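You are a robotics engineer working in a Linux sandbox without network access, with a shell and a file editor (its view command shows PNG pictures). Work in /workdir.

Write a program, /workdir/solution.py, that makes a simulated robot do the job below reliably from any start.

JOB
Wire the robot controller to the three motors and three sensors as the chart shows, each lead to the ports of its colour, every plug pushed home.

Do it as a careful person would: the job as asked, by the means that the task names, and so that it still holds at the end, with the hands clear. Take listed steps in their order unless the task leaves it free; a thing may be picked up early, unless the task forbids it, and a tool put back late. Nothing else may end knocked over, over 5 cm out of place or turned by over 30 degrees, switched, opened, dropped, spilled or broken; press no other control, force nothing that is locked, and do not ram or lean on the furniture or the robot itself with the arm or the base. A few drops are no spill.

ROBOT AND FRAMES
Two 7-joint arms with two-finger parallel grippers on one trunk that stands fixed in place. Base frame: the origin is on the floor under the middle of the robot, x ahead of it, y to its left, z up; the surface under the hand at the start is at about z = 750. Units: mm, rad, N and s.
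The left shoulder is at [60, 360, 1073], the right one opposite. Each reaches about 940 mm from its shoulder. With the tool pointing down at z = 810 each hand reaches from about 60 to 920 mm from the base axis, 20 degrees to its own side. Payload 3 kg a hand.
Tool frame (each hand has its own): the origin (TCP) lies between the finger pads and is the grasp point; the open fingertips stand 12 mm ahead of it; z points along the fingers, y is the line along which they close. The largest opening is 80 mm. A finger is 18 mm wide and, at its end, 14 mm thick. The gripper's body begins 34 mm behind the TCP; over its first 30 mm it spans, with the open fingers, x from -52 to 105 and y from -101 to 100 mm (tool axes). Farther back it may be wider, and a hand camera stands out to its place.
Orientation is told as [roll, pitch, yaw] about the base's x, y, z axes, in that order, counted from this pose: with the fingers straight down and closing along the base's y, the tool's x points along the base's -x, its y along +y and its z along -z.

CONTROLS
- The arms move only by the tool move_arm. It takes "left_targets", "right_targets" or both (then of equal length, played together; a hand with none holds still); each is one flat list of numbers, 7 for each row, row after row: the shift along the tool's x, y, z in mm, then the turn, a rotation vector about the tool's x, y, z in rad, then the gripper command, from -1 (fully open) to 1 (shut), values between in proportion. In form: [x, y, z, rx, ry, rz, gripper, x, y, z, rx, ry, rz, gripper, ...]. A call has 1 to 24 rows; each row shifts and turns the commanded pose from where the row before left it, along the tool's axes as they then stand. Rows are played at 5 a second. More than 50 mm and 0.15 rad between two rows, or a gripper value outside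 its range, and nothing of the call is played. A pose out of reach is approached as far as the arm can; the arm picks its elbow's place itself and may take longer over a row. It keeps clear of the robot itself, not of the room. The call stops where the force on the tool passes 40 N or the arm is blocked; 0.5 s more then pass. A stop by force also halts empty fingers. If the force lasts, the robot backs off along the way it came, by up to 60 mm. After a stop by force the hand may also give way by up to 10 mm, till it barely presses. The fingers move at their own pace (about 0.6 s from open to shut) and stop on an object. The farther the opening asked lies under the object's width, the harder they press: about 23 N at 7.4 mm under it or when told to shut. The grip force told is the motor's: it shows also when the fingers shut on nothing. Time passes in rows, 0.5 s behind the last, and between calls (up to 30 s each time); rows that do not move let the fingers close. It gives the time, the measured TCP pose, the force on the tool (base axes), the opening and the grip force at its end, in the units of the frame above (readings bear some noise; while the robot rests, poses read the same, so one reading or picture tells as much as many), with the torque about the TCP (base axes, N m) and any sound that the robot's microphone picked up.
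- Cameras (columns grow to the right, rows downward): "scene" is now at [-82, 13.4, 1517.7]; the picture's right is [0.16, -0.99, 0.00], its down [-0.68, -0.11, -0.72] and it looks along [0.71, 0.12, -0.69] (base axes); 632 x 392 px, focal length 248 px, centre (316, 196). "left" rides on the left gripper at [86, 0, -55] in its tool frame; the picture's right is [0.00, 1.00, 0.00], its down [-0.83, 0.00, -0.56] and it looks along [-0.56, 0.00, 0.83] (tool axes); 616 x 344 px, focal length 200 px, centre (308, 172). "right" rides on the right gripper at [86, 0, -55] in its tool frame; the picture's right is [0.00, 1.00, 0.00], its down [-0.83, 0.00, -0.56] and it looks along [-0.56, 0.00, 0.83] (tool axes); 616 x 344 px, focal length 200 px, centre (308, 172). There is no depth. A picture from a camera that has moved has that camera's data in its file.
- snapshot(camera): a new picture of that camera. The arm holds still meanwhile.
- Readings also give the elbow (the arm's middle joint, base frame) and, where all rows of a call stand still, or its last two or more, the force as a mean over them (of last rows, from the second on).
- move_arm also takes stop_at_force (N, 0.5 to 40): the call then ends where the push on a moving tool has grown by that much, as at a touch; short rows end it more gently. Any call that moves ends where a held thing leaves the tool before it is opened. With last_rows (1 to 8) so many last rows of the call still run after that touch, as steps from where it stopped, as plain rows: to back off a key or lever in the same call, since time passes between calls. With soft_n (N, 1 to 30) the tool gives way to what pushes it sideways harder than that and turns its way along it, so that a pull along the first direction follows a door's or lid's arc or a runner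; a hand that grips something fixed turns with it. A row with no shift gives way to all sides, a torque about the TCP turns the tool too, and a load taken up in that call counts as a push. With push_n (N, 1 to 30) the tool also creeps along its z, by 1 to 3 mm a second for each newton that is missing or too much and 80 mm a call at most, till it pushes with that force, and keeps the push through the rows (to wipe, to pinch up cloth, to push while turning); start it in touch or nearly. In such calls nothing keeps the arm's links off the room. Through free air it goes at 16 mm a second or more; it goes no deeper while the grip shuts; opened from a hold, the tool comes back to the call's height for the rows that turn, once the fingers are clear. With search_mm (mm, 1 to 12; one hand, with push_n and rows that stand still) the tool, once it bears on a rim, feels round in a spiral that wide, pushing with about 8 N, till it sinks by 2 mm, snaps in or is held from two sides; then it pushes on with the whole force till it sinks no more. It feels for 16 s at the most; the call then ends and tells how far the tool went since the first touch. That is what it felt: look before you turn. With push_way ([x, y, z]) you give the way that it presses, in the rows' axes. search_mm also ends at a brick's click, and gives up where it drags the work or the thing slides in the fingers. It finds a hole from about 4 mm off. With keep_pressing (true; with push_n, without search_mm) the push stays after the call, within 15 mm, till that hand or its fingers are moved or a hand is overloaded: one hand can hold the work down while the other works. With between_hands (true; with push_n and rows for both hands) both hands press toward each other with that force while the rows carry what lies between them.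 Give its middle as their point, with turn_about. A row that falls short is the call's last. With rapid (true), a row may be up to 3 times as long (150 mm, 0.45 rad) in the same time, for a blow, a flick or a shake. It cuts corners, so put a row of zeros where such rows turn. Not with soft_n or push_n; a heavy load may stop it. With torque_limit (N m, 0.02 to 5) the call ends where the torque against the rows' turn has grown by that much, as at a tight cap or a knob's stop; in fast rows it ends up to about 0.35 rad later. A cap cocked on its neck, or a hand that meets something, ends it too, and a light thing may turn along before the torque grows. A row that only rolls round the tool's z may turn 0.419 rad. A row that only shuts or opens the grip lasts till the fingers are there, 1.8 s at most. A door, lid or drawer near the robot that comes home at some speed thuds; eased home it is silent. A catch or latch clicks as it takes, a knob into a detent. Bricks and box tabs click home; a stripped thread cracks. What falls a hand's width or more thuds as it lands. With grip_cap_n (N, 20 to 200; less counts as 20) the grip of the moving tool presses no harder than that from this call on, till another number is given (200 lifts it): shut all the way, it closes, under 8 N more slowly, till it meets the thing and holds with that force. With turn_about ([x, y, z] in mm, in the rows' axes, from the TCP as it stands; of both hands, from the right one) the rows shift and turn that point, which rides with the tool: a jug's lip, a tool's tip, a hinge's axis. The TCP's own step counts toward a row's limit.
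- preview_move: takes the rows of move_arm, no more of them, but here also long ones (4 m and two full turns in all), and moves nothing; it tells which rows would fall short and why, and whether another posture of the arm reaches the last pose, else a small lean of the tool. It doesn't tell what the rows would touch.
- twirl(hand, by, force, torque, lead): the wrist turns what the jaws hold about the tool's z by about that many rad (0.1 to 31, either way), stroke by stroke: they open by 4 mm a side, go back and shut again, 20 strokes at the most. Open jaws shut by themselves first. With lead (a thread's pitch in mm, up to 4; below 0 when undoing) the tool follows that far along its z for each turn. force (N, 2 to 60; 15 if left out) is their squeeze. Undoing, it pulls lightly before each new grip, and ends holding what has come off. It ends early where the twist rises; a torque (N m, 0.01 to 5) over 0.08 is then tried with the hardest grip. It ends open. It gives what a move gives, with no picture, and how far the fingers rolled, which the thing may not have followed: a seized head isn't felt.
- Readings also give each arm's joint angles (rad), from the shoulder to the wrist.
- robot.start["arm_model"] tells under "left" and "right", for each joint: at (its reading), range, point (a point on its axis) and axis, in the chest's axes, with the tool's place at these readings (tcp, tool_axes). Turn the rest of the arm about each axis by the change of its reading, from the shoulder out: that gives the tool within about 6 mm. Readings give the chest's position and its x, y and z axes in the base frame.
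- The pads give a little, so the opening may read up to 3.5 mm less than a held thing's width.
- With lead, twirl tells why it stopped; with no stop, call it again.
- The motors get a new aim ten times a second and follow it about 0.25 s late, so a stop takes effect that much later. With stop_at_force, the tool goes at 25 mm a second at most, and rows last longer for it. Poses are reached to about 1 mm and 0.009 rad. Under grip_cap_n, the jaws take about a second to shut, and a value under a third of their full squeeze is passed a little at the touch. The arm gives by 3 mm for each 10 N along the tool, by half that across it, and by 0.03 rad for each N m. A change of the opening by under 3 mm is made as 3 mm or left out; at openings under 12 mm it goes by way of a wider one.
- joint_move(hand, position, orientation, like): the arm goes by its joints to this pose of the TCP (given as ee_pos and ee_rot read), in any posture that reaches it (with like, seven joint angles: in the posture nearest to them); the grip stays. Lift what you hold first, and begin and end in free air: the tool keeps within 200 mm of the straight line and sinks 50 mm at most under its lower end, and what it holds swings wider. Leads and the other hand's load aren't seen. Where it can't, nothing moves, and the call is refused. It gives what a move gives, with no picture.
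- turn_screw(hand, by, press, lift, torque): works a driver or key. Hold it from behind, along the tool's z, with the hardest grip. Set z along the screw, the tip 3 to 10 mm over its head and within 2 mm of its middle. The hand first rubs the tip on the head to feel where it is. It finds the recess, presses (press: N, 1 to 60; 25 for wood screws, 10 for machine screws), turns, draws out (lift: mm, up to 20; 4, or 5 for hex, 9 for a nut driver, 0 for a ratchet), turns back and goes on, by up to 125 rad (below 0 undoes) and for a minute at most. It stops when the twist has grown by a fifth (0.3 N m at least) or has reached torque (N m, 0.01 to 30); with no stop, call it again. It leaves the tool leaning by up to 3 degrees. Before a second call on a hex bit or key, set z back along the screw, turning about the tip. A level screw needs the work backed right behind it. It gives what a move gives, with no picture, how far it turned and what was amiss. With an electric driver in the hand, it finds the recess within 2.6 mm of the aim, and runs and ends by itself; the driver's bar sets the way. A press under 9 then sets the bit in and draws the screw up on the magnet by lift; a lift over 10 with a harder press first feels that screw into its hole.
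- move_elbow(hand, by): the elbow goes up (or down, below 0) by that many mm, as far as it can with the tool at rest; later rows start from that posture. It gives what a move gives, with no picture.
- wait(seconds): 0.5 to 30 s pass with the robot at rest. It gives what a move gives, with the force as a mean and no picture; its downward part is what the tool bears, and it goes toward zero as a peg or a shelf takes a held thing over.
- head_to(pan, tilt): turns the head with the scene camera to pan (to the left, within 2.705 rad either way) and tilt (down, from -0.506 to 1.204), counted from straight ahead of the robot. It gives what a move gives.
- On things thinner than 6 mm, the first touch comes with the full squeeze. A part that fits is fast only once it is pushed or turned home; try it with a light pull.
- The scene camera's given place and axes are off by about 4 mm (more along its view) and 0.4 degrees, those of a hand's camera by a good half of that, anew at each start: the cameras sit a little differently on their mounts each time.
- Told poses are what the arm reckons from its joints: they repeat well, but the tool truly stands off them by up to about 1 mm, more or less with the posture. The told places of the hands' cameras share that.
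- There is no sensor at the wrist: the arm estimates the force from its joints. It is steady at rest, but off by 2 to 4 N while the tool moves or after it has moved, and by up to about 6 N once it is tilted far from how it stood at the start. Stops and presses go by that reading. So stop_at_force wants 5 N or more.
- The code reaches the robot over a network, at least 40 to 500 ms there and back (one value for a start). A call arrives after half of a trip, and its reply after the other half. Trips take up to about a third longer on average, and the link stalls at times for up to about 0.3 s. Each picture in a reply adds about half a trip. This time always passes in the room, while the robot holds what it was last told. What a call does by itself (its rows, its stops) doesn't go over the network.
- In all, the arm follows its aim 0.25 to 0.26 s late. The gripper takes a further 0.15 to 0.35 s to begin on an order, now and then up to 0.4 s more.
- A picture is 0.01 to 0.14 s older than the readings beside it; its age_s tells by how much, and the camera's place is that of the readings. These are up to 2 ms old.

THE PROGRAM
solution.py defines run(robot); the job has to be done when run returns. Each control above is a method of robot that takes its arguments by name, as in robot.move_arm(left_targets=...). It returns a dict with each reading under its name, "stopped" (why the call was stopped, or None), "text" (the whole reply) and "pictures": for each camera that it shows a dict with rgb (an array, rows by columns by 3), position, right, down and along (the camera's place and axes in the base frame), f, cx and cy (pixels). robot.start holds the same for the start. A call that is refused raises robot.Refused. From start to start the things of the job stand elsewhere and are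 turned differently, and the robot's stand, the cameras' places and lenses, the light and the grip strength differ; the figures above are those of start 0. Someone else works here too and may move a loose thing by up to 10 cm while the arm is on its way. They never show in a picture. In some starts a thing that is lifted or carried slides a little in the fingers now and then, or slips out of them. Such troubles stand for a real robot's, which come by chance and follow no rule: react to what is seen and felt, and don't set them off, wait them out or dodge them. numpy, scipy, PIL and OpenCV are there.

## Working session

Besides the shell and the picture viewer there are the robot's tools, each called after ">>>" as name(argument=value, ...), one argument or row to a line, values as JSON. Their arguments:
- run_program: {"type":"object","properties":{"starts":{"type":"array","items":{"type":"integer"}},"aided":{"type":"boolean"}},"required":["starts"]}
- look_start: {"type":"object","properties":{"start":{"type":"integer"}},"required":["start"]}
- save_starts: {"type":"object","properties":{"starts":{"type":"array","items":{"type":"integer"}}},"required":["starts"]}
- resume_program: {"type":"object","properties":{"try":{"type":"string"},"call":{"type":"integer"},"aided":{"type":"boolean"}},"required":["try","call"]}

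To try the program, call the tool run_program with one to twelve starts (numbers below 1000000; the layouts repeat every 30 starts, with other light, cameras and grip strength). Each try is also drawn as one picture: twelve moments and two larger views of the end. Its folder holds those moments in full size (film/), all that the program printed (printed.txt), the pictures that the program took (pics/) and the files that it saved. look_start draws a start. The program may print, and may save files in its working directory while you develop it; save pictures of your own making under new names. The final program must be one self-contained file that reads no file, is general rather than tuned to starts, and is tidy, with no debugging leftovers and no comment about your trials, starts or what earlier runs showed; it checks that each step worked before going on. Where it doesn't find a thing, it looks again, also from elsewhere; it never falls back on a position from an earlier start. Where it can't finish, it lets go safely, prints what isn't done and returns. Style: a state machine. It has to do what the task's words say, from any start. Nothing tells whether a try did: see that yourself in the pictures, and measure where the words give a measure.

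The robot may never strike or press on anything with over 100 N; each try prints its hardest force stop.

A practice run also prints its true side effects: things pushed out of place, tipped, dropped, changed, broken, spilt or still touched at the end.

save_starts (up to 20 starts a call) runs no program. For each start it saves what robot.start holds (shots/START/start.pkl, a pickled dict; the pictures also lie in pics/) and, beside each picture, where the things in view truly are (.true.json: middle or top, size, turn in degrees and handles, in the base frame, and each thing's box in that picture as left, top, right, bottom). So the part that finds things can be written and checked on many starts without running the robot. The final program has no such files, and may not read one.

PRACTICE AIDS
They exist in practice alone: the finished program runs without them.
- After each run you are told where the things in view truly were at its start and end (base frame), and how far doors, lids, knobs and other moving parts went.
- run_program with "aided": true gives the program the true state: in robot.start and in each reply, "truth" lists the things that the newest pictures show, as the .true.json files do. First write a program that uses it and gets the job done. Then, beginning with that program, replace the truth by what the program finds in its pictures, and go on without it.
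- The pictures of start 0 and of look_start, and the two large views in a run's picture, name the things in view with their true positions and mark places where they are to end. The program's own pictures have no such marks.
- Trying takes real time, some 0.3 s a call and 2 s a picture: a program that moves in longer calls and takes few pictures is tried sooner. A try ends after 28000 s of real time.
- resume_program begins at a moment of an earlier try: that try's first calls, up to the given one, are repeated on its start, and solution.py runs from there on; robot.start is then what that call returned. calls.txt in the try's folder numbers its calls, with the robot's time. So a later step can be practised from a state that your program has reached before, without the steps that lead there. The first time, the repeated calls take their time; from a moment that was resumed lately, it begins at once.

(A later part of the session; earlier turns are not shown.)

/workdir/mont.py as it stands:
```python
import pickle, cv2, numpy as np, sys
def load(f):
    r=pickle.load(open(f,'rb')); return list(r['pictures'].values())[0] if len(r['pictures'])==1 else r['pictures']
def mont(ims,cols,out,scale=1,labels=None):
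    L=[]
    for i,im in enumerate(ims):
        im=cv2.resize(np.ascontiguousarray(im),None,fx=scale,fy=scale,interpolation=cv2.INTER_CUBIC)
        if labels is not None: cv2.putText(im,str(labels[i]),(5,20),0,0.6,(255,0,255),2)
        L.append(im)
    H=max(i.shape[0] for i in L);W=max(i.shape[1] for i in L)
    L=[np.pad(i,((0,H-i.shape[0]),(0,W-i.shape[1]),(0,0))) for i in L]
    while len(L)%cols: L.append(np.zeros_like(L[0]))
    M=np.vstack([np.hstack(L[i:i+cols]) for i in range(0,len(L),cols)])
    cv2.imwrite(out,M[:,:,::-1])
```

```bash
cd /workdir; cat src/a_base.py src/e_arm.py src/d_z_map.py; cat dbg.py; cat build.sh
```

```text
"""Wire a robot controller to three motors and three sensors.

Lengths are mm, angles rad, poses 4 x 4 matrices in the base frame. The frame of a plug
has x toward its nose and y across its wide side; that of a port has x into it and z up.
"""
from collections import namedtuple
from contextlib import suppress
from dataclasses import dataclass
from enum import Enum, auto
from functools import cache
from itertools import product

import cv2
import numpy as np
from scipy.ndimage import gaussian_filter1d, uniform_filter1d
from scipy.spatial.transform import Rotation

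COLOURS = ("red", "yellow", "blue")
BENCH_Z = 750.0
PORT_Z = BENCH_Z + 45.4


# ---------------------------------------------------------------- geometry

def frame(position=(0, 0, 0), turn=None):
    pose = np.eye(4)
    pose[:3, 3] = position
    if turn is not None:
        pose[:3, :3] = turn
    return pose


def euler(roll=0.0, pitch=0.0, yaw=0.0):
    return Rotation.from_euler("xyz", [roll, pitch, yaw]).as_matrix()


def twist(step):
    """The pose made of a shift (first three) and a rotation vector (last three)."""
    return frame(step[:3], Rotation.from_rotvec(step[3:]).as_matrix())


def untwist(pose):
    return np.r_[pose[:3, 3], Rotation.from_matrix(pose[:3, :3]).as_rotvec()]


def invert(pose):
    return frame(-pose[:3, :3].T @ pose[:3, 3], pose[:3, :3].T)


def apply(pose, points):
    return np.asarray(points, float) @ pose[:3, :3].T + pose[:3, 3]


def shifted(pose, shift):
    """The pose moved along the base axes."""
    return frame(shift) @ pose


def distance(pose, other):
    return np.linalg.norm((pose - other)[:3, 3])


def angles(pose):
    """Roll, pitch and yaw."""
    return Rotation.from_matrix(pose[:3, :3]).as_euler("xyz")


def direction(yaw):
    return np.stack([np.cos(yaw), np.sin(yaw), np.zeros_like(yaw)], axis=-1)


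def ramp(value, low, high):
    return np.clip((value - low) / (high - low), 0.0, 1.0)


def box(xs, ys, zs):
    return np.array(list(product(xs, ys, zs)), float)


FINGERS_DOWN = np.diag([-1.0, 1.0, -1.0])


def hand_pose(position, yaw=0.0, lean=0.0):
    """A tool pose whose fingers lean forward from straight down."""
    return frame(position, euler(0, -lean, yaw) @ FINGERS_DOWN)




# ---------------------------------------------------------------- arms

SHOULDER = np.array([60.0, 360.0, 1073.0])
SHUT, WIDE = 0.0, 80.0
UPRIGHT = [0.0, -0.4, 0.0, 2.3, 0.0, 1.2, 0.0]


class Arm:
    """One arm with its gripper and camera."""

    def __init__(self, robot, side):
        self.robot, self.side = robot, side
        self.sign = 1 if side == "left" else -1
        self.mount = MOUNT
        self.parked = False
        self.heard = ""
        self.pops = 0
        self.read(robot.start)
        self.asked = WIDE

    def read(self, reply):
        self.pose = frame(reply[f"{self.side}_ee_pos"], euler(*reply[f"{self.side}_ee_rot"]) @ FINGERS_DOWN)
        self.force = np.array(reply[f"{self.side}_contact_force"], float)
        self.opening = reply[f"{self.side}_width"]
        self.joints = np.array(reply[f"{self.side}_joint angles"], float)
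        self.stopped = reply["stopped"]
        self.listen(reply)

    def listen(self, reply):
        sounds = " ".join(line for line in reply["text"].splitlines() if line.startswith("heard"))
        self.heard += sounds
        self.pops += sounds.count("pop")

    def take_pops(self):
        """How many plugs were heard to pop out of their ports since this was last asked."""
        pops, self.pops = self.pops, 0
        return pops

    def margin(self, pose):
        """How far the wrist would stay within the arm's reach."""
        reach = pose[:3, 3] - 207 * pose[:3, 2] - SHOULDER * [1, self.sign, 1]
        along = reach @ pose[:3, 2]
        return 719 - np.hypot(along, np.sqrt(reach @ reach - along ** 2) - 88)

    def play(self, rows, **options):
        self.heard = ""
        for first in range(0, len(rows), 24):
            targets = [float(value) for row in rows[first:first + 24] for value in (*row, 1 - min(self.asked, WIDE) / 40)]
            self.read(self.robot.move_arm(**{f"{self.side}_targets": targets}, **options))
            if self.stopped:
                return False
        return True

    def move(self, *poses, opening=None, step=45.0, touch=None):
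        """Go straight through the poses; True if nothing stopped the hand. touch: the force that stops it."""
        self.asked = self.asked if opening is None else opening
        self.parked = False
        rows, here = [], self.pose
        for pose in poses:
            shift, turn = (pose - here)[:3, 3], untwist(invert(here) @ pose)[3:]
            count = int(max(1, np.ceil(np.linalg.norm(shift) / step), np.ceil(np.linalg.norm(turn) / 0.12)))
            for done in range(count):
                axes = here[:3, :3] @ Rotation.from_rotvec(turn * done / count).as_matrix()
                rows.append(np.r_[shift @ axes, turn] / count)
            here = pose
        return self.play(rows, **({} if touch is None else {"stop_at_force": touch}))

    def grip(self, opening):
        self.asked = opening
        self.play([np.zeros(6)] * 2)

    def above(self, height):
        """The present pose, raised to that height if it is lower."""
        return shifted(self.pose, [0, 0, max(0.0, height - self.pose[2, 3])])

    def look(self):
        reply = self.robot.snapshot(camera=self.side)
        self.listen(reply)
        return Picture(reply["pictures"][self.side], self.mount, self.opening)

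    def park(self):
        if not self.parked:
            self.move(self.above(BENCH_Z + 170), hand_pose([450, 480 * self.sign, BENCH_Z + 280]))
            self.parked = True

    def unwind(self):
        """Set an elbow upright that has drifted round, before a joint comes to its end."""
        if abs(self.joints[2]) > 1.3:
            self.park()
            with suppress(self.robot.Refused):
                self.read(self.robot.joint_move(hand=self.side, position=self.pose[:3, 3].tolist(), orientation=[0.0] * 3, like=UPRIGHT))


# ---------------------------------------------------------------- the bench as last seen

CELL = 2.0
LEVELS = BENCH_Z + np.arange(2.5, 52, 3.0)
TRACE_STEP = 6.0


def paint(image, pixels, value):
    """Fill the convex outline of the pixels."""
    cv2.fillConvexPoly(image, cv2.convexHull(np.round(pixels * 8).astype(np.int32)), value, shift=3)


def cable_tints(picture, plugs, panel):
    """A picture's cable colours, and for each pixel the height below which it can't tell of a cable."""
    red, yellow, blue = map(picture.tint, COLOURS)
    tints = cv2.dilate(np.dstack([red * (yellow < 0.2), yellow, blue]), np.ones((2, 2), np.uint8))
    shade = np.zeros(picture.hidden.shape, np.float32)
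    things = [([panel], "blue", np.inf)]
    for plug in plugs:
        parts = [apply(plug.pose, part.points) for part in plug_shape(plug.kind, plug.colour)[1:]]
        things.append((parts, plug.colour, plug.pose[2, 3] + 4))
    for parts, colour, height in things:
        mask = np.zeros_like(picture.hidden)
        for points in parts:
            paint(mask, picture.project(points), 1)
        mask = cv2.dilate(mask, np.ones((5, 5), np.uint8)) > 0
        tints[mask, COLOURS.index(colour)] = 0
        shade[mask] = np.minimum(height, LEVELS[-1] + 1)
    return tints, shade


def in_port(plug, ports):
    return any(distance(plug.pose, port.seat(3)) < 13 for port in ports)


class Scene:
    """The loose plugs and, carved out of several pictures, a map from above of each colour's cables."""

    def __init__(self, pictures, ports):
        face = np.mean([port.pose[0, 3] for port in ports])
        ys = [picture.place[1] for picture in pictures]
        window = (face - 400, face - 8), (min(ys) - 170, max(ys) + 170)
        self.corner = np.array(window)[:, 0]
        seated = [Plug(port.kind, port.colour, port.seat(), 1.0) for port in ports if port.filled]
        found = gather_plugs(pictures, window)
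        sure = seated + [plug for plug in found if plug.score > SURE_SCORE and not in_port(plug, ports)]
        for lead in product(KINDS, COLOURS):
            if sum(plug[:2] == lead for plug in sure) < 2:
                found += hunt_plugs(*lead, pictures, window, sure)
        self.loose = [plug for plug in distinct(found, 0.2) if not in_port(plug, ports)]
        self.plugs = self.loose + seated
        panel = np.vstack([apply(port.pose, box([0], (-28, 28), (-42, 42))) for port in ports if port.on_controller])
        self.cables = self.carve(pictures, window, panel)

    def carve(self, pictures, window, panel):
        """For each colour and cell: the height at which a cable runs there; 0 where there is none."""
        xs, ys = (np.arange(low, high, CELL) for low, high in window)
        points = np.stack(np.meshgrid(xs, ys, LEVELS, indexing="ij"), -1).reshape(-1, 3)
        views, votes = np.zeros(len(points)), np.zeros((len(points), len(COLOURS)))
        for picture in sorted(pictures, key=lambda picture: picture.place[0]):
            tints, shade = cable_tints(picture, self.plugs, panel)
            pixels = picture.project(points)
            tinted = picture.read(tints, pixels + 0.5) > 0.35
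            telling = picture.shows(points) & (points[:, 2] > picture.read(shade, pixels))
            keep = ~telling | tinted.any(axis=1)
            points, views, votes = points[keep], (views + telling)[keep], (votes + tinted * telling[:, None])[keep]
        cables = {}
        for colour, count in zip(COLOURS, votes.T):
            cable = points[(count >= 2) & (count > 0.5 * views)]
            cells = tuple(np.round(self.cells(cable)).astype(int).T)
            heights, number = np.zeros((2, len(xs), len(ys)), np.float32)
            np.add.at(heights, cells, cable[:, 2] - BENCH_Z)
            np.add.at(number, cells, 1)
            cables[colour] = heights / np.maximum(number, 1)
        return cables

    def cells(self, points):
        return (points[..., :2] - self.corner) / CELL

    def read(self, layer, points):
        return Picture.read(layer, self.cells(points)[..., ::-1])

    def trace(self, plug):
        """Points along a plug's cable, from its boot on, for as far as it can be followed."""
        own = cv2.GaussianBlur(np.sign(self.cables[plug.colour]), None, 1.2)
        crossing = 0.4 * cv2.GaussianBlur(np.sign(sum(self.cables.values())), None, 1.2)
        ground = np.maximum(np.minimum(own, 0.8), crossing)
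        paths = apply(plug.pose, [[[BODY[plug.kind][0] - 12, 0, 0]]])
        yaws, scores, bends = np.array([angles(plug.pose)[2] + np.pi]), np.zeros(1), np.linspace(-0.36, 0.36, 7)
        for _ in range(32):
            yaws = (yaws[:, None] + bends).ravel()
            paths = np.repeat(paths, len(bends), axis=0)
            paths = np.concatenate([paths, paths[:, -1:] + TRACE_STEP * direction(yaws)[:, None]], axis=1)
            scores = (scores[:, None] - 2 * bends ** 2).ravel() + self.read(ground, paths[:, -1])
            best = np.argsort(-scores)[:150]
            paths, yaws, scores = paths[best], yaws[best], scores[best]
        return paths[0, :np.argmax(np.cumsum(self.read(own, paths[0]) - 0.15)) + 1]

    def obstacles(self, plug, path):
        """A map of the heights of all but this plug and the stretch of its cable along the path."""
        layer = self.cables[plug.colour].copy()
        line = np.vstack([apply(plug.pose, [NOSE, 0, 0]), path])
        cv2.polylines(layer, [np.round(self.cells(line)[:, ::-1]).astype(np.int32)], False, 0, 7)
        paint(layer, self.cells(apply(plug.pose, box((-26, 30), (-13, 13), [0])))[:, ::-1], 0)
        layer = np.max([layer] + [self.cables[colour] for colour in COLOURS if colour != plug.colour], axis=0)
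        for other in self.plugs:
            if other is not plug:
                for part in plug_shape(other.kind, other.colour)[1:]:
                    paint(layer, self.cells(apply(other.pose, part.points))[:, ::-1], other.pose[2, 3] + 5 - BENCH_Z)
        return layer


# ======== dev only
import pickle as _pk, functools as _ft
np.set_printoptions(precision=1, suppress=True, linewidth=220)
LOG = open("log.txt", "w")
def log(*a):
    print(*a, file=LOG); LOG.flush()
def ps(p):
    e = np.degrees(Rotation.from_matrix(p[:3, :3]).as_euler("xyz"))
    return f"({p[0,3]:.1f},{p[1,3]:.1f},{p[2,3]:.1f}|r{e[0]:.0f} p{e[1]:.0f} y{e[2]:.0f})"
def hs(p): return ps(p @ frame(turn=FINGERS_DOWN))
CALL = [0]; LAST = {}; SHOTS = []
_play = Arm.play
def play(self, rows, **o):
    ok = _play(self, rows, **o); CALL[0] += (len(rows) + 23) // 24
    log(f"     {self.side[0]} {len(rows)}r {o.get('stop_at_force','')} ->", hs(self.pose), "F", self.force, "w", self.opening, "t", LAST.get("time"), "q", self.joints[[0, 1, 2, 4, 6]], self.heard, (self.stopped or "")[:75], LAST.get("extra", ""))
    return ok
Arm.play = play
_read = Arm.read
def read(self, reply):
    h = self.heard; _read(self, reply); LAST["time"] = reply["time"]; h = self.heard[len(h):]
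    if "pop" in h or "thud" in h: SEQ.append("(" + h[7:] + ")")
    if "out of reach" in reply["text"] and SEQ[-1:] != ["(reach)"]: SEQ.append("(reach)")
    if "left the tool" in (self.stopped or ""): SEQ.append("(slip)")
    LAST["extra"] = " | ".join(l[:260] for l in reply["text"].splitlines() if not l.startswith(("left_", "right_", "left joints", "right joints", "chest", "head pan", "time", "heard", "stopped", "stops so far")))
Arm.read = read
def look(self):
    r = self.robot.snapshot(camera=self.side); CALL[0] += 1; self.listen(r)
    if "heard" in r["text"]: log("     snapshot", r["text"][:200].replace("\n", " ")); SEQ.append("(snapshot sound)")
    shot = r["pictures"][self.side]
    p = Picture(shot, self.mount, self.opening); p.n = len(SHOTS); p.truth = r.get("truth")
    SHOTS.append(1)
    _pk.dump(dict(shot=shot, mount=self.mount, opening=self.opening, truth=p.truth), open(f"p{p.n:03d}.pkl", "wb"))
    log(f"     pic {p.n}")
    return p
Arm.look = look
_fp = fit_plug
QUIET = [0]
def fit_plug(kind, colour, start, pictures, *a, **k):
    r = _fp(kind, colour, start, pictures, *a, **k)
    if not QUIET[0]: log(f"     fit {colour} {kind} {ps(r.pose)} score {r.score:.2f} moved", untwist(invert(start) @ r.pose)[:3])
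    return r
def _quiet(f):
    def g(*a, **k):
        QUIET[0] += 1
        try: return f(*a, **k)
        finally: QUIET[0] -= 1
    return g
_pip = _quiet(plug_in_port)
SHORT = {}
def plug_in_port(port, pictures):
    r = _pip(port, pictures); SHORT[port] = r; return r
_si = _quiet(Scene.__init__)
def si(self, pictures, ports):
    _si(self, pictures, ports); self.numbers = [p.n for p in pictures]
    log("   filled", "".join("1" if p.filled else "0" for p in ports), "short", [round(float(SHORT[p]), 1) for p in ports if SHORT.get(p) is not None], "pics", [p.n for p in pictures])
    for p in sorted(self.loose, key=lambda p: -p.pose[1, 3]): log(f"   plug {p.colour[0]}{p.kind[0]} {ps(p.pose)} {p.score:.2f}")
Scene.__init__ = si
def pn(port): return f"{port.colour[0]}{port.kind[0]}{'C' if port.on_controller else 'D'}"
def pl(g):
    rel = invert(resting(g.plug))
    return (f"{pn(g.port)} {g.cost:.2f} {g.arm.side[0]} {hs(g.way[-1])} open {g.opening} back {-apply(rel, g.way[-1][:3, 3])[0]:.0f} land {-apply(rel, g.way[0][:3, 3])[0]:.0f} side {apply(rel, g.way[0][:3, 3])[1]:.0f} skew {np.degrees(heading(g.way[-1]) - angles(g.plug.pose)[2]):.0f} ret {np.linalg.norm(g.retreat):.0f}"
            + ("" if g.goal is None else f" goal {hs(g.goal)}"))
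OPT = []
_best = Planner.best
def best(self):
    r = _best(self); OPT.append(pl(r) if r else pn(self.port) + " none"); return r
Planner.best = best
_ta = troubles_ahead
TR = []
def troubles_ahead(planners):
    r = _ta(planners); TR[:] = r; OPT.clear(); return r
SEQ = []; ROUNDS = []
def _wrap(name):
    f = getattr(Wiring, name)
    def g(self):
        log(f"{name.upper()} call {CALL[0]} t {LAST.get('time')}", pl(self.plan) if name == "approach" else pn(self.port) if name == "press" else "")
        if name in ("approach", "press", "finish") and self.scene:
            p = self.plan if name == "approach" else None
            ROUNDS.append(dict(call=CALL[0], name=name, text=pl(p) if p else name, pics=self.scene.numbers, way=p and p.way, opening=p and p.opening, goal=p and p.goal, retreat=p and p.retreat,
                               plugs=[tuple(q) for q in self.scene.loose], filled=[q.filled for q in self.ports], port=self.port and self.ports.index(self.port), ports=[(q.kind, q.colour, q.pose, q.on_controller) for q in self.ports]))
            _pk.dump(ROUNDS, open("rounds.pkl", "wb"))
        r = f(self)
        if name == "choose":
            for t, o in zip(TR, OPT): log(f"   option {t:.2f} {o}")
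            OPT.clear()
        if name == "inspect":
            log("   inspect", [round(float(SHORT[p]), 1) if p.filled else None for p in self.ports]); SEQ.append("[" + " ".join(f"{pn(p)}{SHORT[p] or 0:.1f}" for p in self.ports if not p.home or SHORT[p] > 0.7) + "]")
        if name == "find_rig": log("  ports", [(p.colour[0] + p.kind[0], p.pose[:2, 3].round(1).tolist()) for p in self.ports])
        if name == "approach": SEQ.append(f"{len(ROUNDS) - 1}:" + ("" if self.plan.goal is None else "MV:") + pn(self.port) + ("" if len(self.plan.way) == 1 else "^" if self.plan.way[0][2, 3] > min(w[2, 3] for w in self.plan.way) + 4 else "~"))
        elif name == "press": SEQ.append(f"{len(ROUNDS) - 1}:PRESS:" + pn(self.port))
        elif name not in ("survey", "choose", "calibrate", "find_rig", "inspect"): SEQ.append(name[:3])
        return r
    setattr(Wiring, name, g)
for _s in State:
    if _s is not State.DONE: _wrap(_s.name.lower())
_unw = Arm.unwind
def unwind(self):
    q = self.joints.copy(); _unw(self)
    if abs(q[2]) > 1.3: CALL[0] += 1; SEQ.append("(unwind)"); log("     unwind", q, self.joints, hs(self.pose))
Arm.unwind = unwind
_sight = Wiring.sight
def sight(self):
    t = _sight(self)
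    if t is not None:
        e = untwist(invert(t) @ self.arm.pose @ self.held @ frame([NOSE, 0, 0]))
        log("     sight nose", e[:3], "deg", np.degrees(e[3:]), "port", t[:3, 3], "held", ps(frame(turn=euler(0, -0.314, 0) @ FINGERS_DOWN) @ self.held))
    return t
Wiring.sight = sight
_run = run
def run(robot):
    try: _run(robot)
    finally:
        s = " ".join(SEQ).replace(" gra car ins rel", "+").replace(" gra mov let", ">").replace(" let", "/")
        log(s); print(s)
#!/bin/bash
# build.sh [dev|final] [extra files]
cd /workdir
if [ "$1" = final ]; then cat src/*.py > solution.py; else shift; cat src/*.py dbg.py "$@" > solution.py; fi
python -m py_compile solution.py && wc -l solution.py
```

```bash
cd /workdir; cat src/d_rig.py; cat t16.py rl.py rv.py
```

```text
# ---------------------------------------------------------------- the controller, motors and sensors

LABEL_RISE = 23.2
HOME = 16.0
PANEL = 0.8
OUTLINE_BIAS = {"red": 0.35, "yellow": -0.2, "blue": 0.1, "motor": 0.0, "sensor": 0.55}


@dataclass(eq=False)
class Port:
    kind: str
    colour: str
    pose: np.ndarray
    on_controller: bool
    filled: bool = False
    home: bool = False
    presses: int = 0

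    def seat(self, short=0.0):
        """The pose of a plug that is that far short of home."""
        return self.pose @ frame([-HOME - short, 0, 0])

    def check(self, pictures, doubt):
        """See whether a plug is in it, and whether that is still home. doubt: how far these pictures may mislead."""
        short = plug_in_port(self, pictures)
        self.filled = short is not None
        self.home = self.filled and self.home and short < 0.7 + 0.2 * self.presses + doubt

    def __str__(self):
        return f"{self.colour} {self.kind} lead at the {'controller' if self.on_controller else self.kind}"


def label_shape(colour):
    return [Part(box([0], (-11, 11), (LABEL_RISE - 7.5, LABEL_RISE + 7.5)), colour)]


def label_spots(pictures, colour):
    """Places of ports whose label would explain a patch of this colour in the pictures."""
    xs, ys = np.arange(560.0, 960.0, 4.0), np.arange(-700.0, 700.0, 2.0)
    heights = PORT_Z + LABEL_RISE + np.array([-11.5, -4.5, 0, 4.5, 11.5])
    grid = np.stack(np.meshgrid(xs, ys, heights, indexing="ij"), -1)
    total, views = 0.0, 0.0
    for picture in pictures:
        amount = picture.amount(colour, grid)
        band, border = amount[..., 1:4].mean(axis=-1), amount[..., [0, 4]].mean(axis=-1)
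        inside = np.mean([np.roll(band, k, axis=1) for k in (-4, -3, 3, 4)], axis=0)
        beside = np.mean([np.roll(band, k, axis=1) for k in (-8, 8)], axis=0)
        offset = grid[:, :, 2] - picture.place
        seen = picture.shows(grid[:, :, 2]) & (np.abs(offset[..., 1]) < 1.1 * offset[..., 0])
        seen = uniform_filter1d(seen.astype(float), 13, axis=1) > 0.99
        total = total + seen * (inside - beside - uniform_filter1d(border, 9, axis=1))
        views = views + seen
    response = cv2.GaussianBlur((total / (views + 0.3)).astype(np.float32), None, 1.0)
    peaks = (response > 0.25) & (response >= cv2.dilate(response, np.ones((15, 15), np.uint8)))
    return [(response[i, j], np.array([xs[i], ys[j], PORT_Z])) for i, j in zip(*np.nonzero(peaks))]


def squareness(pictures, pose):
    """How much darker the corners of a square hole at this port are than its surroundings."""
    shares = []
    for picture in pictures:
        def light(points):
            return picture.read(picture.rgb, picture.project(apply(pose, points))).mean()

        if picture.shows(apply(pose, box([0], (-9, 9), (-7, 7)))).all():
            shares.append((light(box([0], (-3, 3), (-5.5, 5.5))) - light(box([0], (-5.3, 5.3), (-2, 2))))
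                          / light(box([0], (-9, 9), (-7, 7))))
    return np.mean(shares) if shares else 0.0


def find_ports(pictures):
    """The twelve ports from left to right, or None unless all are found."""
    spots = {colour: label_spots(pictures, colour) for colour in COLOURS}

    def along_line(x, slope):
        near = {colour: [spot for spot in spots[colour] if abs(spot[1][0] - x - slope * spot[1][1]) < 14] for colour in COLOURS}
        return [(colour, *spot) for colour in COLOURS for spot in sorted(near[colour], key=lambda s: -s[0])[:4]]

    row = max((along_line(x, slope) for x in np.arange(560, 960, 5) for slope in np.linspace(-0.2, 0.2, 11)),
              key=lambda labels: sum(response for _, response, _ in labels))
    if len(row) < 12:
        return None
    row.sort(key=lambda label: -label[2][1])
    colours, places = [label[0] for label in row], np.array([label[2] for label in row])
    if any(set(colours[first:first + 3]) != set(COLOURS) for first in (0, 3, 6, 9)):
        return None
    for spread in ([5, 3, 0.5], [0.3, 2, 0.5]):
        slope, x = np.polyfit(places[:, 1], places[:, 0], 1)
        starts = [frame([x + slope * y, y, PORT_Z], euler(yaw=-np.arctan(slope))) for y in places[:, 1]]
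        poses = [fit(label_shape(colour), start, pictures, spread + [1e-4] * 3, (4, 3, 2)).pose
                 for colour, start in zip(colours, starts)]
        places = np.array([pose[:3, 3] for pose in poses])
    square = np.array([squareness(pictures, pose) for pose in poses])
    kinds = KINDS if square[:6].sum() > square[6:].sum() else KINDS[::-1]
    return [Port(kinds[index // 6], colour, pose, 3 <= index < 9) for index, (colour, pose) in enumerate(zip(colours, poses))]


def plug_in_port(port, pictures):
    """How far short of home a plug sits in the port, judged against the port's label; None if it is empty."""
    views = nearest_views(pictures, port.seat())
    plug = max((fit_plug(port.kind, port.colour, port.seat(short), views, [3, 2, 1, 0.01, 0.05, 0.05]) for short in (0, 6)),
               key=lambda plug: plug.score)
    if plug.score < 0.2:
        return None
    label = fit(label_shape(port.colour), port.pose, views, [2, 2, 1, 1e-4, 1e-4, 1e-4], (4, 3, 2))
    return -HOME - apply(invert(label.pose), plug.pose[:3, 3])[0] + OUTLINE_BIAS[port.colour] + OUTLINE_BIAS[port.kind] + PANEL * port.on_controller
# offline planner on recorded rounds: RUN:START:k,k ... [-c -z -h -d]
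import sys,time
from dev import *
from t14 import draw, arms
from rv import a,O,rounds
ims=[];lab=[]
for spec in a:
    run,st,ks=spec.split(':'); R=rounds(run,st)
    for k in map(int,ks.split(',')):
        r=R[k]; W=Wiring.__new__(Wiring); W.arms=arms; W.arm=arms[0]; W.earlier=[]; W.searches=0
        W.ports=[Port(*p,filled=f,home=f) for p,f in zip(r['ports'],r['filled'])]
        P=[pic(run,st,n) for n in r['pics']]; W.scene=Scene(P,W.ports); t=time.time()
        pl=W.planners(); T=troubles_ahead(pl); B=[p.best() for p in pl]; t=time.time()-t
        W.choose(); b=W.plan
        nm=lambda p:f"{p.colour[0]}{p.kind[0]}{'DC'[p.on_controller]}"
        print(st,k,f'{t:.1f}s',nm(b.port),'|',' '.join(f"{nm(p.port)}:{tr:.1f}/"+(f"{b.cost:.1f}{'~'*(len(b.way)>1)}{'M'*(b.goal is not None)}" if b else '-') for p,tr,b in zip(pl,T,B)))
        face=W.ports[0].pose[0,3]; y=r['way'][-1][1,3] if r['way'] else b.way[-1][1,3]
        Q=[min(P,key=lambda p:abs(p.place[1]-y)+0.8*(p.place[0]-face))] if O['-h']<=400 else P
        im,px=mosaic(Q,face,y,O['-z'],half=O['-h'],depth=O['-d'])
        for b in B:
            if b and b.cost>0.15: draw(im,px,b.way,b.opening,b.goal,b.retreat)
        ims.append(im); lab.append(f"{st}:{k} {nm(W.plan.port)} {W.plan.cost:.1f}")
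mont(ims,int(O['-c']),'v/a.png',1,lab)
import sys,re,glob,pickle
# rl.py run start round[,round]  : log of these rounds (approach .. before survey)
run,st=sys.argv[1:3]; ks=[int(k) for k in sys.argv[3].split(',')]
f=(glob.glob(f'/workdir/runs/{int(run):03d}_start{st}/log.txt') or glob.glob(f'/workdir/runs/{int(run):03d}_start{st}_*/log.txt'))[0]
k=-1;on=False
for l in open(f):
    m=re.match(r'([A-Z_]+) call (\d+)',l)
    if m:
        if m.group(1) in('APPROACH','PRESS','FINISH'): k+=1; on=k in ks
        if m.group(1)=='SURVEY': on=False
    if on:
        l=l.rstrip().replace('the force on the tool changed by as much as','TOUCH').replace('-0 ','0 ').replace('     ','  ').replace('(left hand): ','').replace('(right hand): ','')
        l=re.sub(r' \| ?(left|right)_mean force: \[[^]]*\]','',l); l=re.sub(r' t [\d.]+','',l); l=re.sub(r' +',' ',l)
        print(l[:170])
# rv.py RUN:START:a-b,c ... [-c cols -z zoom -h half -d depth]: rounds with plan (new format)
import sys
from dev import *
from t14 import draw
a=sys.argv[1:]; O={'-c':4,'-z':0.85,'-h':230,'-d':290}
for k in O:
    if k in a: i=a.index(k); O[k]=float(a[i+1]); del a[i:i+2]
def rounds(run,st): return pickle.load(open(rundir(run,st)+'/rounds.pkl','rb'))
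if __name__=='__main__':
    ims=[];lab=[]
    for spec in a:
        run,st,ks=spec.split(':'); R=rounds(run,st); K=[]
        for k in ks.split(','): K+=list(range(int(k.split('-')[0]),int(k.split('-')[1])+1)) if '-' in k else [int(k)]
        y0=None
        for k in K:
            if k>=len(R): break
            r=R[k]; face=r['ports'][0][2][0,3]; yc=np.mean([p[2][1,3] for p in r['ports']])
            y=r['way'][-1][1,3] if r['way'] else r['ports'][r['port']][2][1,3] if y0 is None else y0
            if O['-h']>400: y=yc
            y0=y
            P=[pic(run,st,n) for n in r['pics']]
            if O['-h']<=400: P=[min(P,key=lambda p:abs(p.place[1]-y)+0.8*(p.place[0]-face))]; y=np.clip(y,P[0].place[1]-40,P[0].place[1]+40)
            im,px=mosaic(P,face,y,O['-z'],half=O['-h'],depth=O['-d'])
            if r['way']: draw(im,px,r['way'],r['opening'],r['goal'],r['retreat'])
            ims.append(im); lab.append(f"{st}:{k} {' '.join(r['text'].split()[:3])} c{r['call']}")
    mont(ims,int(O['-c']),'v/a.png',1,lab)
```

```bash
cd /workdir; ls runs | grep 026; for s in runs/026_*; do echo $s; tail -1 $s/log.txt | cut -c1-900; done; cat t14.py | head -40; cat dev.py | head -60
```

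```text
026_start43
026_start50
026_start51
026_start52
026_start53
026_start54
026_start56
026_start57
026_start59
026_start70
026_start74
026_start79
runs/026_start43
0:rsC+ 1:ysC+ 2:ysD+ 3:ymD+ 4:bsC+ 5:bsD+ 6:bmD+ 7:ymC+ 8:rmC+ 9:rmD+ 10:rsD^+ 11:bmC+ [] fin
runs/026_start50
0:ymD+ 1:MV:rmD> 2:MV:rmD> 3:bmD+ 4:bmC+ 5:ymC+ 6:rsC+ 7:ysC+ 8:ysD+ (unwind) 9:rsD+ 10:bsC+ 11:bsD+ (unwind) 12:rmD+ 13:MV:rmC^ gra/ 14:MV:rmC^ gra (pop)/ 15:MV:ymD gra (thud) mov/ 16:MV:ymD> 17:MV:rmC^> 18:rmC+ 19:MV:ymD^ gra/ 20:MV:ymD> 21:MV:ymD^ gra/ 22:MV:ymD^> 23:MV:ymD^ gra/ 24:MV:ymD^ gra/ 25:ymD^ gra (pop)/ 26:MV:ymD> 27:MV:ymD^ gra/ 28:bmD+ 29:MV:ymD> 30:ymD^ gra (pop)/ 31:MV:ymD~> 32:MV:ymD> 33:MV:ymD> 34:MV:ymD> 35:ymD~ gra/ 36:MV:ymD~> 37:MV:ymD gra mov (pop)/ 38:MV:rmD> 39:MV:rmD> 40:rmD gra/ 41:rmD~ gra/ 42:rmD~ gra/ 43:MV:rmD> 44:rmD~> 45:MV:rmD> 46:rmD~> 47:MV:rmD> 48:rmD~ gra/ 49:MV:rmD> 50:MV:rmD> 51:rmD~> 52:MV:rmD> 53:rmD~ gra/ 54:MV:rmD> 55:MV:rmD> 56:MV:rmD> 57:MV:rmD~> 58:ymD~> 59:MV:rmD gra/ fin
runs/026_start51
0:bmC gra (slip) car put/ 1:bmD+ 2:rsD+ 3:rsC+ 4:ysC+ 5:rmC gra (slip) car put/ 6:rmD+ 7:ysD^+ 8:bsD+ (unwind) 9:bsC+ 10:bmC~+ 11:rmC^ gra/ 12:rmC^ (pop) gra/ 13:MV:rmC~> 14:MV:bmD> 15:bmD+ 16:ymC~+ 17:ymD+ 18:rmC~+ [bmC0.7 rsD0.8] 19:PRESS:bmC rel [bmD0.9 ymC0.8 bsC1.0 rsD0.8] 20:PRESS:bmD rel [ymC0.5 bsC0.2 rsD0.9] 21:PRESS:ymC rel [ymC0.8 bmC0.7 bsC0.1 rsD0.9] 22:PRESS:bsC rel [ymC1.0 bmC0.7 rsD0.5] 23:PRESS:ymC rel [bmC1.0 rsD0.7] 24:PRESS:bmC rel [bmC0.8 rsD0.6] 25:PRESS:rsD rel [bmD0.8 bmC0.9] fin
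runs/026_start52
0:rsD+ 1:rsC+ 2:bmC+ 3:rmD+ 4:ymC+ 5:bmD+ 6:rmC+ 7:ymD+ 8:bsC+ 9:bsD^+ 10:ysD^ gra car ins put/ 11:ysC^+ 12:ysD+ [bmC0.9] 13:PRESS:bmC rel [bsC0.7] (slip) 14:PRESS:bsC rel [ysC1.2 bsC1.2] 15:PRESS:ysC rel [ysC1.4 bsC1.0] 16:PRESS:ysC rel [ysC1.1 bsC1.1] 17:PRESS:bsC rel [ysC0.8 bsC1.0] fin
runs/026_start53
0:rsD+ 1:ymD+ 2:rsC+ 3:ysC+ 4:ysD+ 5:bsC+ 6:bsD+ 7:bmC+ 8:ymC+ 9:bmD+ 10:rmC+ 11:rmD+ [] fin
runs/026_start54
0:ysD gra (slip) car put/ 1:bmC+ 2:rmC+ 3:rmD+ 4:bsC+ 5:bsD+ 6:ymC~+ 7:bmD+ 8:MV:ymD> 9:ysD+ 10:rsD+ 11:rsC+ 12:ymD^+ 13:ysC^ gra/ 14:ysC^ gra (pop)/ 15:MV:bsC^> 16:MV:ysC> 17:bsC+ 18:ysC^+ [rsC0.9 ysD1.2] 19:PRESS:rsC rel [rsC0.5 ysD0.5] 20:PRESS:rsC rel [rsC0.0 ysD0.8] 21:PRESS:rsC rel [rsC0.2 ysD0.4] 22:PRESS:rsC rel [rsC-0.0 ysD0.9] 23:PRESS:ysD rel [rsC0.1] fin
runs/026_start56
0:bmC+ 1:ymC+ 2:bmD+ 3:ymD+ 4:rsC+ 5:rmC+ 6:rmD+ (unwind) 7:ysC+ 8:ysD+ 9:rsD+ 10:bsD+ (unwind) 11:MV:bsC> 12:bsC+ [] fin
runs/026_start57
0:bsC+ 1:bsD+ 2:ymD+ 3:rmD+ 4:bmC+ 5:ymC+ 6:bmD+ 7:rmC+ 8:ysC~+ (unwind) 9:ysD^+ 10:rsD+ 11:rsC+ [] fin
runs/026_start59
0:ysD+ 1:rsD+ 2:rsC+ 3:bsD+ 4:ysC+ 5:bmC+ 6:MV:bsC> 7:ymD+ 8:bsC+ 9:bmD+ 10:ymC+ 11:rmC+ 12:rmD+ [] fin
runs/026_start70
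0:ysC gra car ins put/ 1:ymC+ 2:ymD+ 3:bmD+ 4:rmD+ 5:bsC+ 6:bsD+ 7:bmC+ 8:rmC+ 9:ysC~+ 10:MV:rsC> 11:ysD+ 12:rsC+ 13:MV:rsD^ gra/ 14:MV:rsD^> 15:MV:rsD^> 16:MV:rsD> (pop, pop) 17:PRESS:bsD rel 18:PRESS:bsD rel 19:PRESS:bsD rel 20:PRESS:bsD rel 21:rsD+ 22:ysC~+ 23:bsC gra car ins put/ 24:bsC~ gra/ 25:bsC~ 26:MV:bsC> 27:PRESS:ysC rel 28:bsC^ gra/ 29:bsC^ 30:bsC^ 31:bsC^ 32:MV:bsC^ 33:bsC^ 34:MV:bsC^ gra/ 35:MV:bsC~> 36:MV:bsC> 37:MV:bsC> 38:MV:bsC> 39:MV:bsC> 40:MV:bsC> 41:MV:bsC> 42:MV:bsC> (unwind) 43:MV:bsC> (unwind) 44:MV:bsC> 45:MV:bsC> 46:MV:bsC> 47:MV:bsC> 48:MV:bsC> 49:MV:bsC> 50:bsC+ [rsC1.4 ysC0.7 bsD6.0] 51:PRESS:rsC rel [ysC1.2 bsD6.3] 52:PRESS:ysC rel [bsD6.1] fin
runs/026_start74
0:bsC+ 1:ymD+ 2:bsD+ 3:bmD+ 4:rsD+ 5:rsC+ 6:ysC+ 7:ysD^+ 8:rmC+ 9:MV:bmC^> 10:MV:ymC> 11:rmD+ 12:bmC+ 13:MV:ymC^> 14:ymC+ [rmC1.2 bsC0.8] 15:PRESS:rmC rel [bsC0.2] 16:PRESS:bsC rel [] fin
runs/026_start79
0:ysC+ 1:ysD+ 2:ymD+ 3:bmD+ 4:bmC+ 5:rmD+ 6:ymC+ 7:rmC+ 8:rsD~+ 9:rsC+ 10:bsC+ 11:bsD+ [] fin
# offline planner test on old runs: RUN:START:round  or  s:START (initial survey)
import sys,time
from dev import *
import sq
class A(Arm):
    def __init__(s,side): s.side=side; s.sign=1 if side=='left' else -1
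arms=[A('left'),A('right')]
def draw(im,px,way,opening,goal,retreat):
    for T,op,col in ((way[0],opening,(255,255,255)),(way[-1],18,(255,160,0)))+(((goal,18,(255,0,255)),) if goal is not None else ()):
        F=frame(T[:3,3],euler(yaw=np.arctan2(-T[0,1],T[1,1])))
        for s in(-1,1): cv2.polylines(im,[px(apply(F,[[-8,s*op/2,0],[10,s*op/2,0],[10,s*(op/2+14),0],[-8,s*(op/2+14),0]]))],True,col,1)
    if np.linalg.norm(retreat): cv2.line(im,tuple(px(way[-1][:3,3]).tolist()),tuple(px(way[-1][:3,3]+retreat).tolist()),(0,0,0),1)
if __name__=='__main__':
  ims=[];lab=[]
  for spec in sq.a:
    if spec[0]=='s':
        st=int(spec[2:]); run=survey_run(st); S,ports=surveys(run,st); nums=S[0][1][1:-1]; yc=np.mean([p.pose[1,3] for p in ports])
    else:
        run,st,k=spec.split(':'); r=sq.rounds(run,st)[int(k)]; _,ports=surveys(run,st); nums=r['pics']; yc=r['pos'][1]
    P=[pic(run,st,n) for n in nums]
    for p in ports: p.filled=min(abs(q.place[1]-p.pose[1,3]) for q in P)<50 and plug_in_port(p,P) is not None
    t=time.time(); M=Scene(P,ports); t1=time.time()
    planners=[]
    for lead in product(KINDS,COLOURS):
        po=[port for port in ports if (port.kind, port.colour) == lead and not port.filled]
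        pl=sorted([plug for plug in M.loose if plug[:2] == lead][:len(po)], key=lambda plug: -plug.pose[1, 3])
        if len(pl)==1: po.sort(key=lambda port: distance(port.pose, pl[0].pose))
        planners+=[Planner(M,a,b,ports,arms,[]) for a,b in zip(pl,po)]
    T=troubles_ahead(planners); t2=time.time(); B=[p.best() for p in planners]
    print(spec,f'{t1-t:.1f} {t2-t1:.1f} {time.time()-t2:.1f}',' '.join(f"{p.port.colour[0]}{p.port.kind[0]}{'DC'[p.port.on_controller]}:{tr:.1f}/"+(f"{b.cost:.1f}{'~'*(len(b.way)>1)}{'M'*(b.goal is not None)}" if b else '-') for p,tr,b in zip(planners,T,B)))
    face=ports[0].pose[0,3]
    im,px=mosaic(P,face,yc,sq.Z,half=460 if spec[0]=='s' else 230,depth=300)
    for b in B:
        if b and (b.cost>0.35 or spec[0]!='s'): draw(im,px,b.way,b.opening,b.goal,b.retreat)
    ims.append(im);lab.append(spec)
  mont(ims,sq.cols,'v/a.png',1,lab)
import glob, pickle, json, numpy as np, cv2
from mont import mont
def src(names=None):
    return ''.join(open(f).read() for f in sorted(glob.glob('/workdir/src/*.py')))
exec(src())
np.set_printoptions(precision=2,suppress=True,linewidth=200)
def show(pic,items,centre=None,half=(40,30),zoom=6,gam=0.8):
    """items: list of (world points, colour); crop about centre, flipped upright"""
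    im=(np.clip(pic.rgb/1.9,0,1)**gam*255).astype(np.uint8)
    if centre is None: x0=y0=0; H,W=im.shape[:2]
    else:
        c=pic.project(centre).astype(int); W,H=2*half[0],2*half[1]
        x0=int(np.clip(c[0]-half[0],0,616-W)); y0=int(np.clip(c[1]-half[1],0,344-H))
    im=cv2.resize(im[y0:y0+H,x0:x0+W],None,fx=zoom,fy=zoom,interpolation=cv2.INTER_CUBIC)
    for X,col in items:
        for q in (pic.project(X).reshape(-1,2)+0.5-[x0,y0])*zoom-0.5:
            cv2.circle(im,tuple(np.round(q).astype(int).tolist()),1 if zoom>2 else 0,col,-1)
    return np.ascontiguousarray(im[::-1,::-1])
def items(shape,pose,pic,trace=None,col=(255,255,255)):
    return [(apply(pose,p),col) for p,n,t in (trace or outline)(shape,pose,pic)]
def survey(st):
    import glob
    d=glob.glob(f'/workdir/runs/010_start{st}/survey.pkl')[0]
    S=pickle.load(open(d,'rb'))
    s0=pickle.load(open(f'/workdir/shots/{st}/start.pkl','rb'))
    mounts={h:find_mount(Picture(s0['pictures'][h],MOUNT,80.0)).pose for h in ('left','right')}
    for s in S: s['P']=Picture(s['pic'],mounts[s['hand']],s['read'][s['hand']+'_width'])
    return S
def tintmap(p):
    im=np.zeros(p.rgb.shape,np.float32)
    for n,c in dict(red=(255,0,0),yellow=(255,255,0),blue=(0,100,255),bench=(0,90,0),black=(120,0,120)).items():
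        im+=p.tint(n)[...,None]*np.array(c)
    im[p.hidden>0]=im[p.hidden>0]*0.5+60
    return np.ascontiguousarray(np.clip(im,0,255).astype(np.uint8)[::-1,::-1])
def rundir(run,st): return glob.glob(f'/workdir/runs/{int(run):03d}_start{st}*')[0] if not glob.glob(f'/workdir/runs/{int(run):03d}_start{st}') else f'/workdir/runs/{int(run):03d}_start{st}'
def pic(run,st,n):
    d=pickle.load(open(f'{rundir(run,st)}/p{n:03d}.pkl','rb'))
    p=Picture(d['shot'],d['mount'],d['opening']); p.truth=d['truth']; p.raw=d['shot']['rgb']; return p
def truth(p,name='plug'):
    t=p.truth['things'] if isinstance(p.truth,dict) else p.truth
    return [(x['name'],x['centre'],x.get('yaw',-90)+90,x.get('tilt')) for x in t if name in x['name']]
import re
def surveys(run,st):
    """list of (call, [pic numbers]) for each SURVEY; and ports"""
    out=[];state=None;ports=None
    for l in open(rundir(run,st)+'/log.txt'):
        m=re.match(r'([A-Z_]+) call (\d+)',l)
        if m:
            state=m.group(1)
            if state=='SURVEY': out.append((int(m.group(2)),[]))
        if l.startswith('  ports'): ports=eval(l[7:])
        m=re.match(r'     pic (\d+)',l)
        if m and state=='SURVEY': out[-1][1].append(int(m.group(1)))
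    C={'r':'red','y':'yellow','b':'blue'};K={'m':'motor','s':'sensor'}
    return out,[Port(K[n[1]],C[n[0]],frame([*xy,PORT_Z]),3<=i<9) for i,(n,xy) in enumerate(ports)]
RGB={'red':(255,40,40),'yellow':(255,230,0),'blue':(60,120,255)}
def mapimg(M,zoom=3,pts=()):
    im=np.zeros(M.cables['red'].shape+(3,),np.float32)+25
    for c in COLOURS:
        t=M.cables[c]; im+=(t>0)[...,None]*np.array(RGB[c])*0.6+(t[...,None]/50)*110
```

```bash
cd /workdir; python rv.py 26:50:0,2,4,6 26:70:0,2,4,6 -h 640 -z 0.62 -c 2 -d 330
```

```text
(no output)
```

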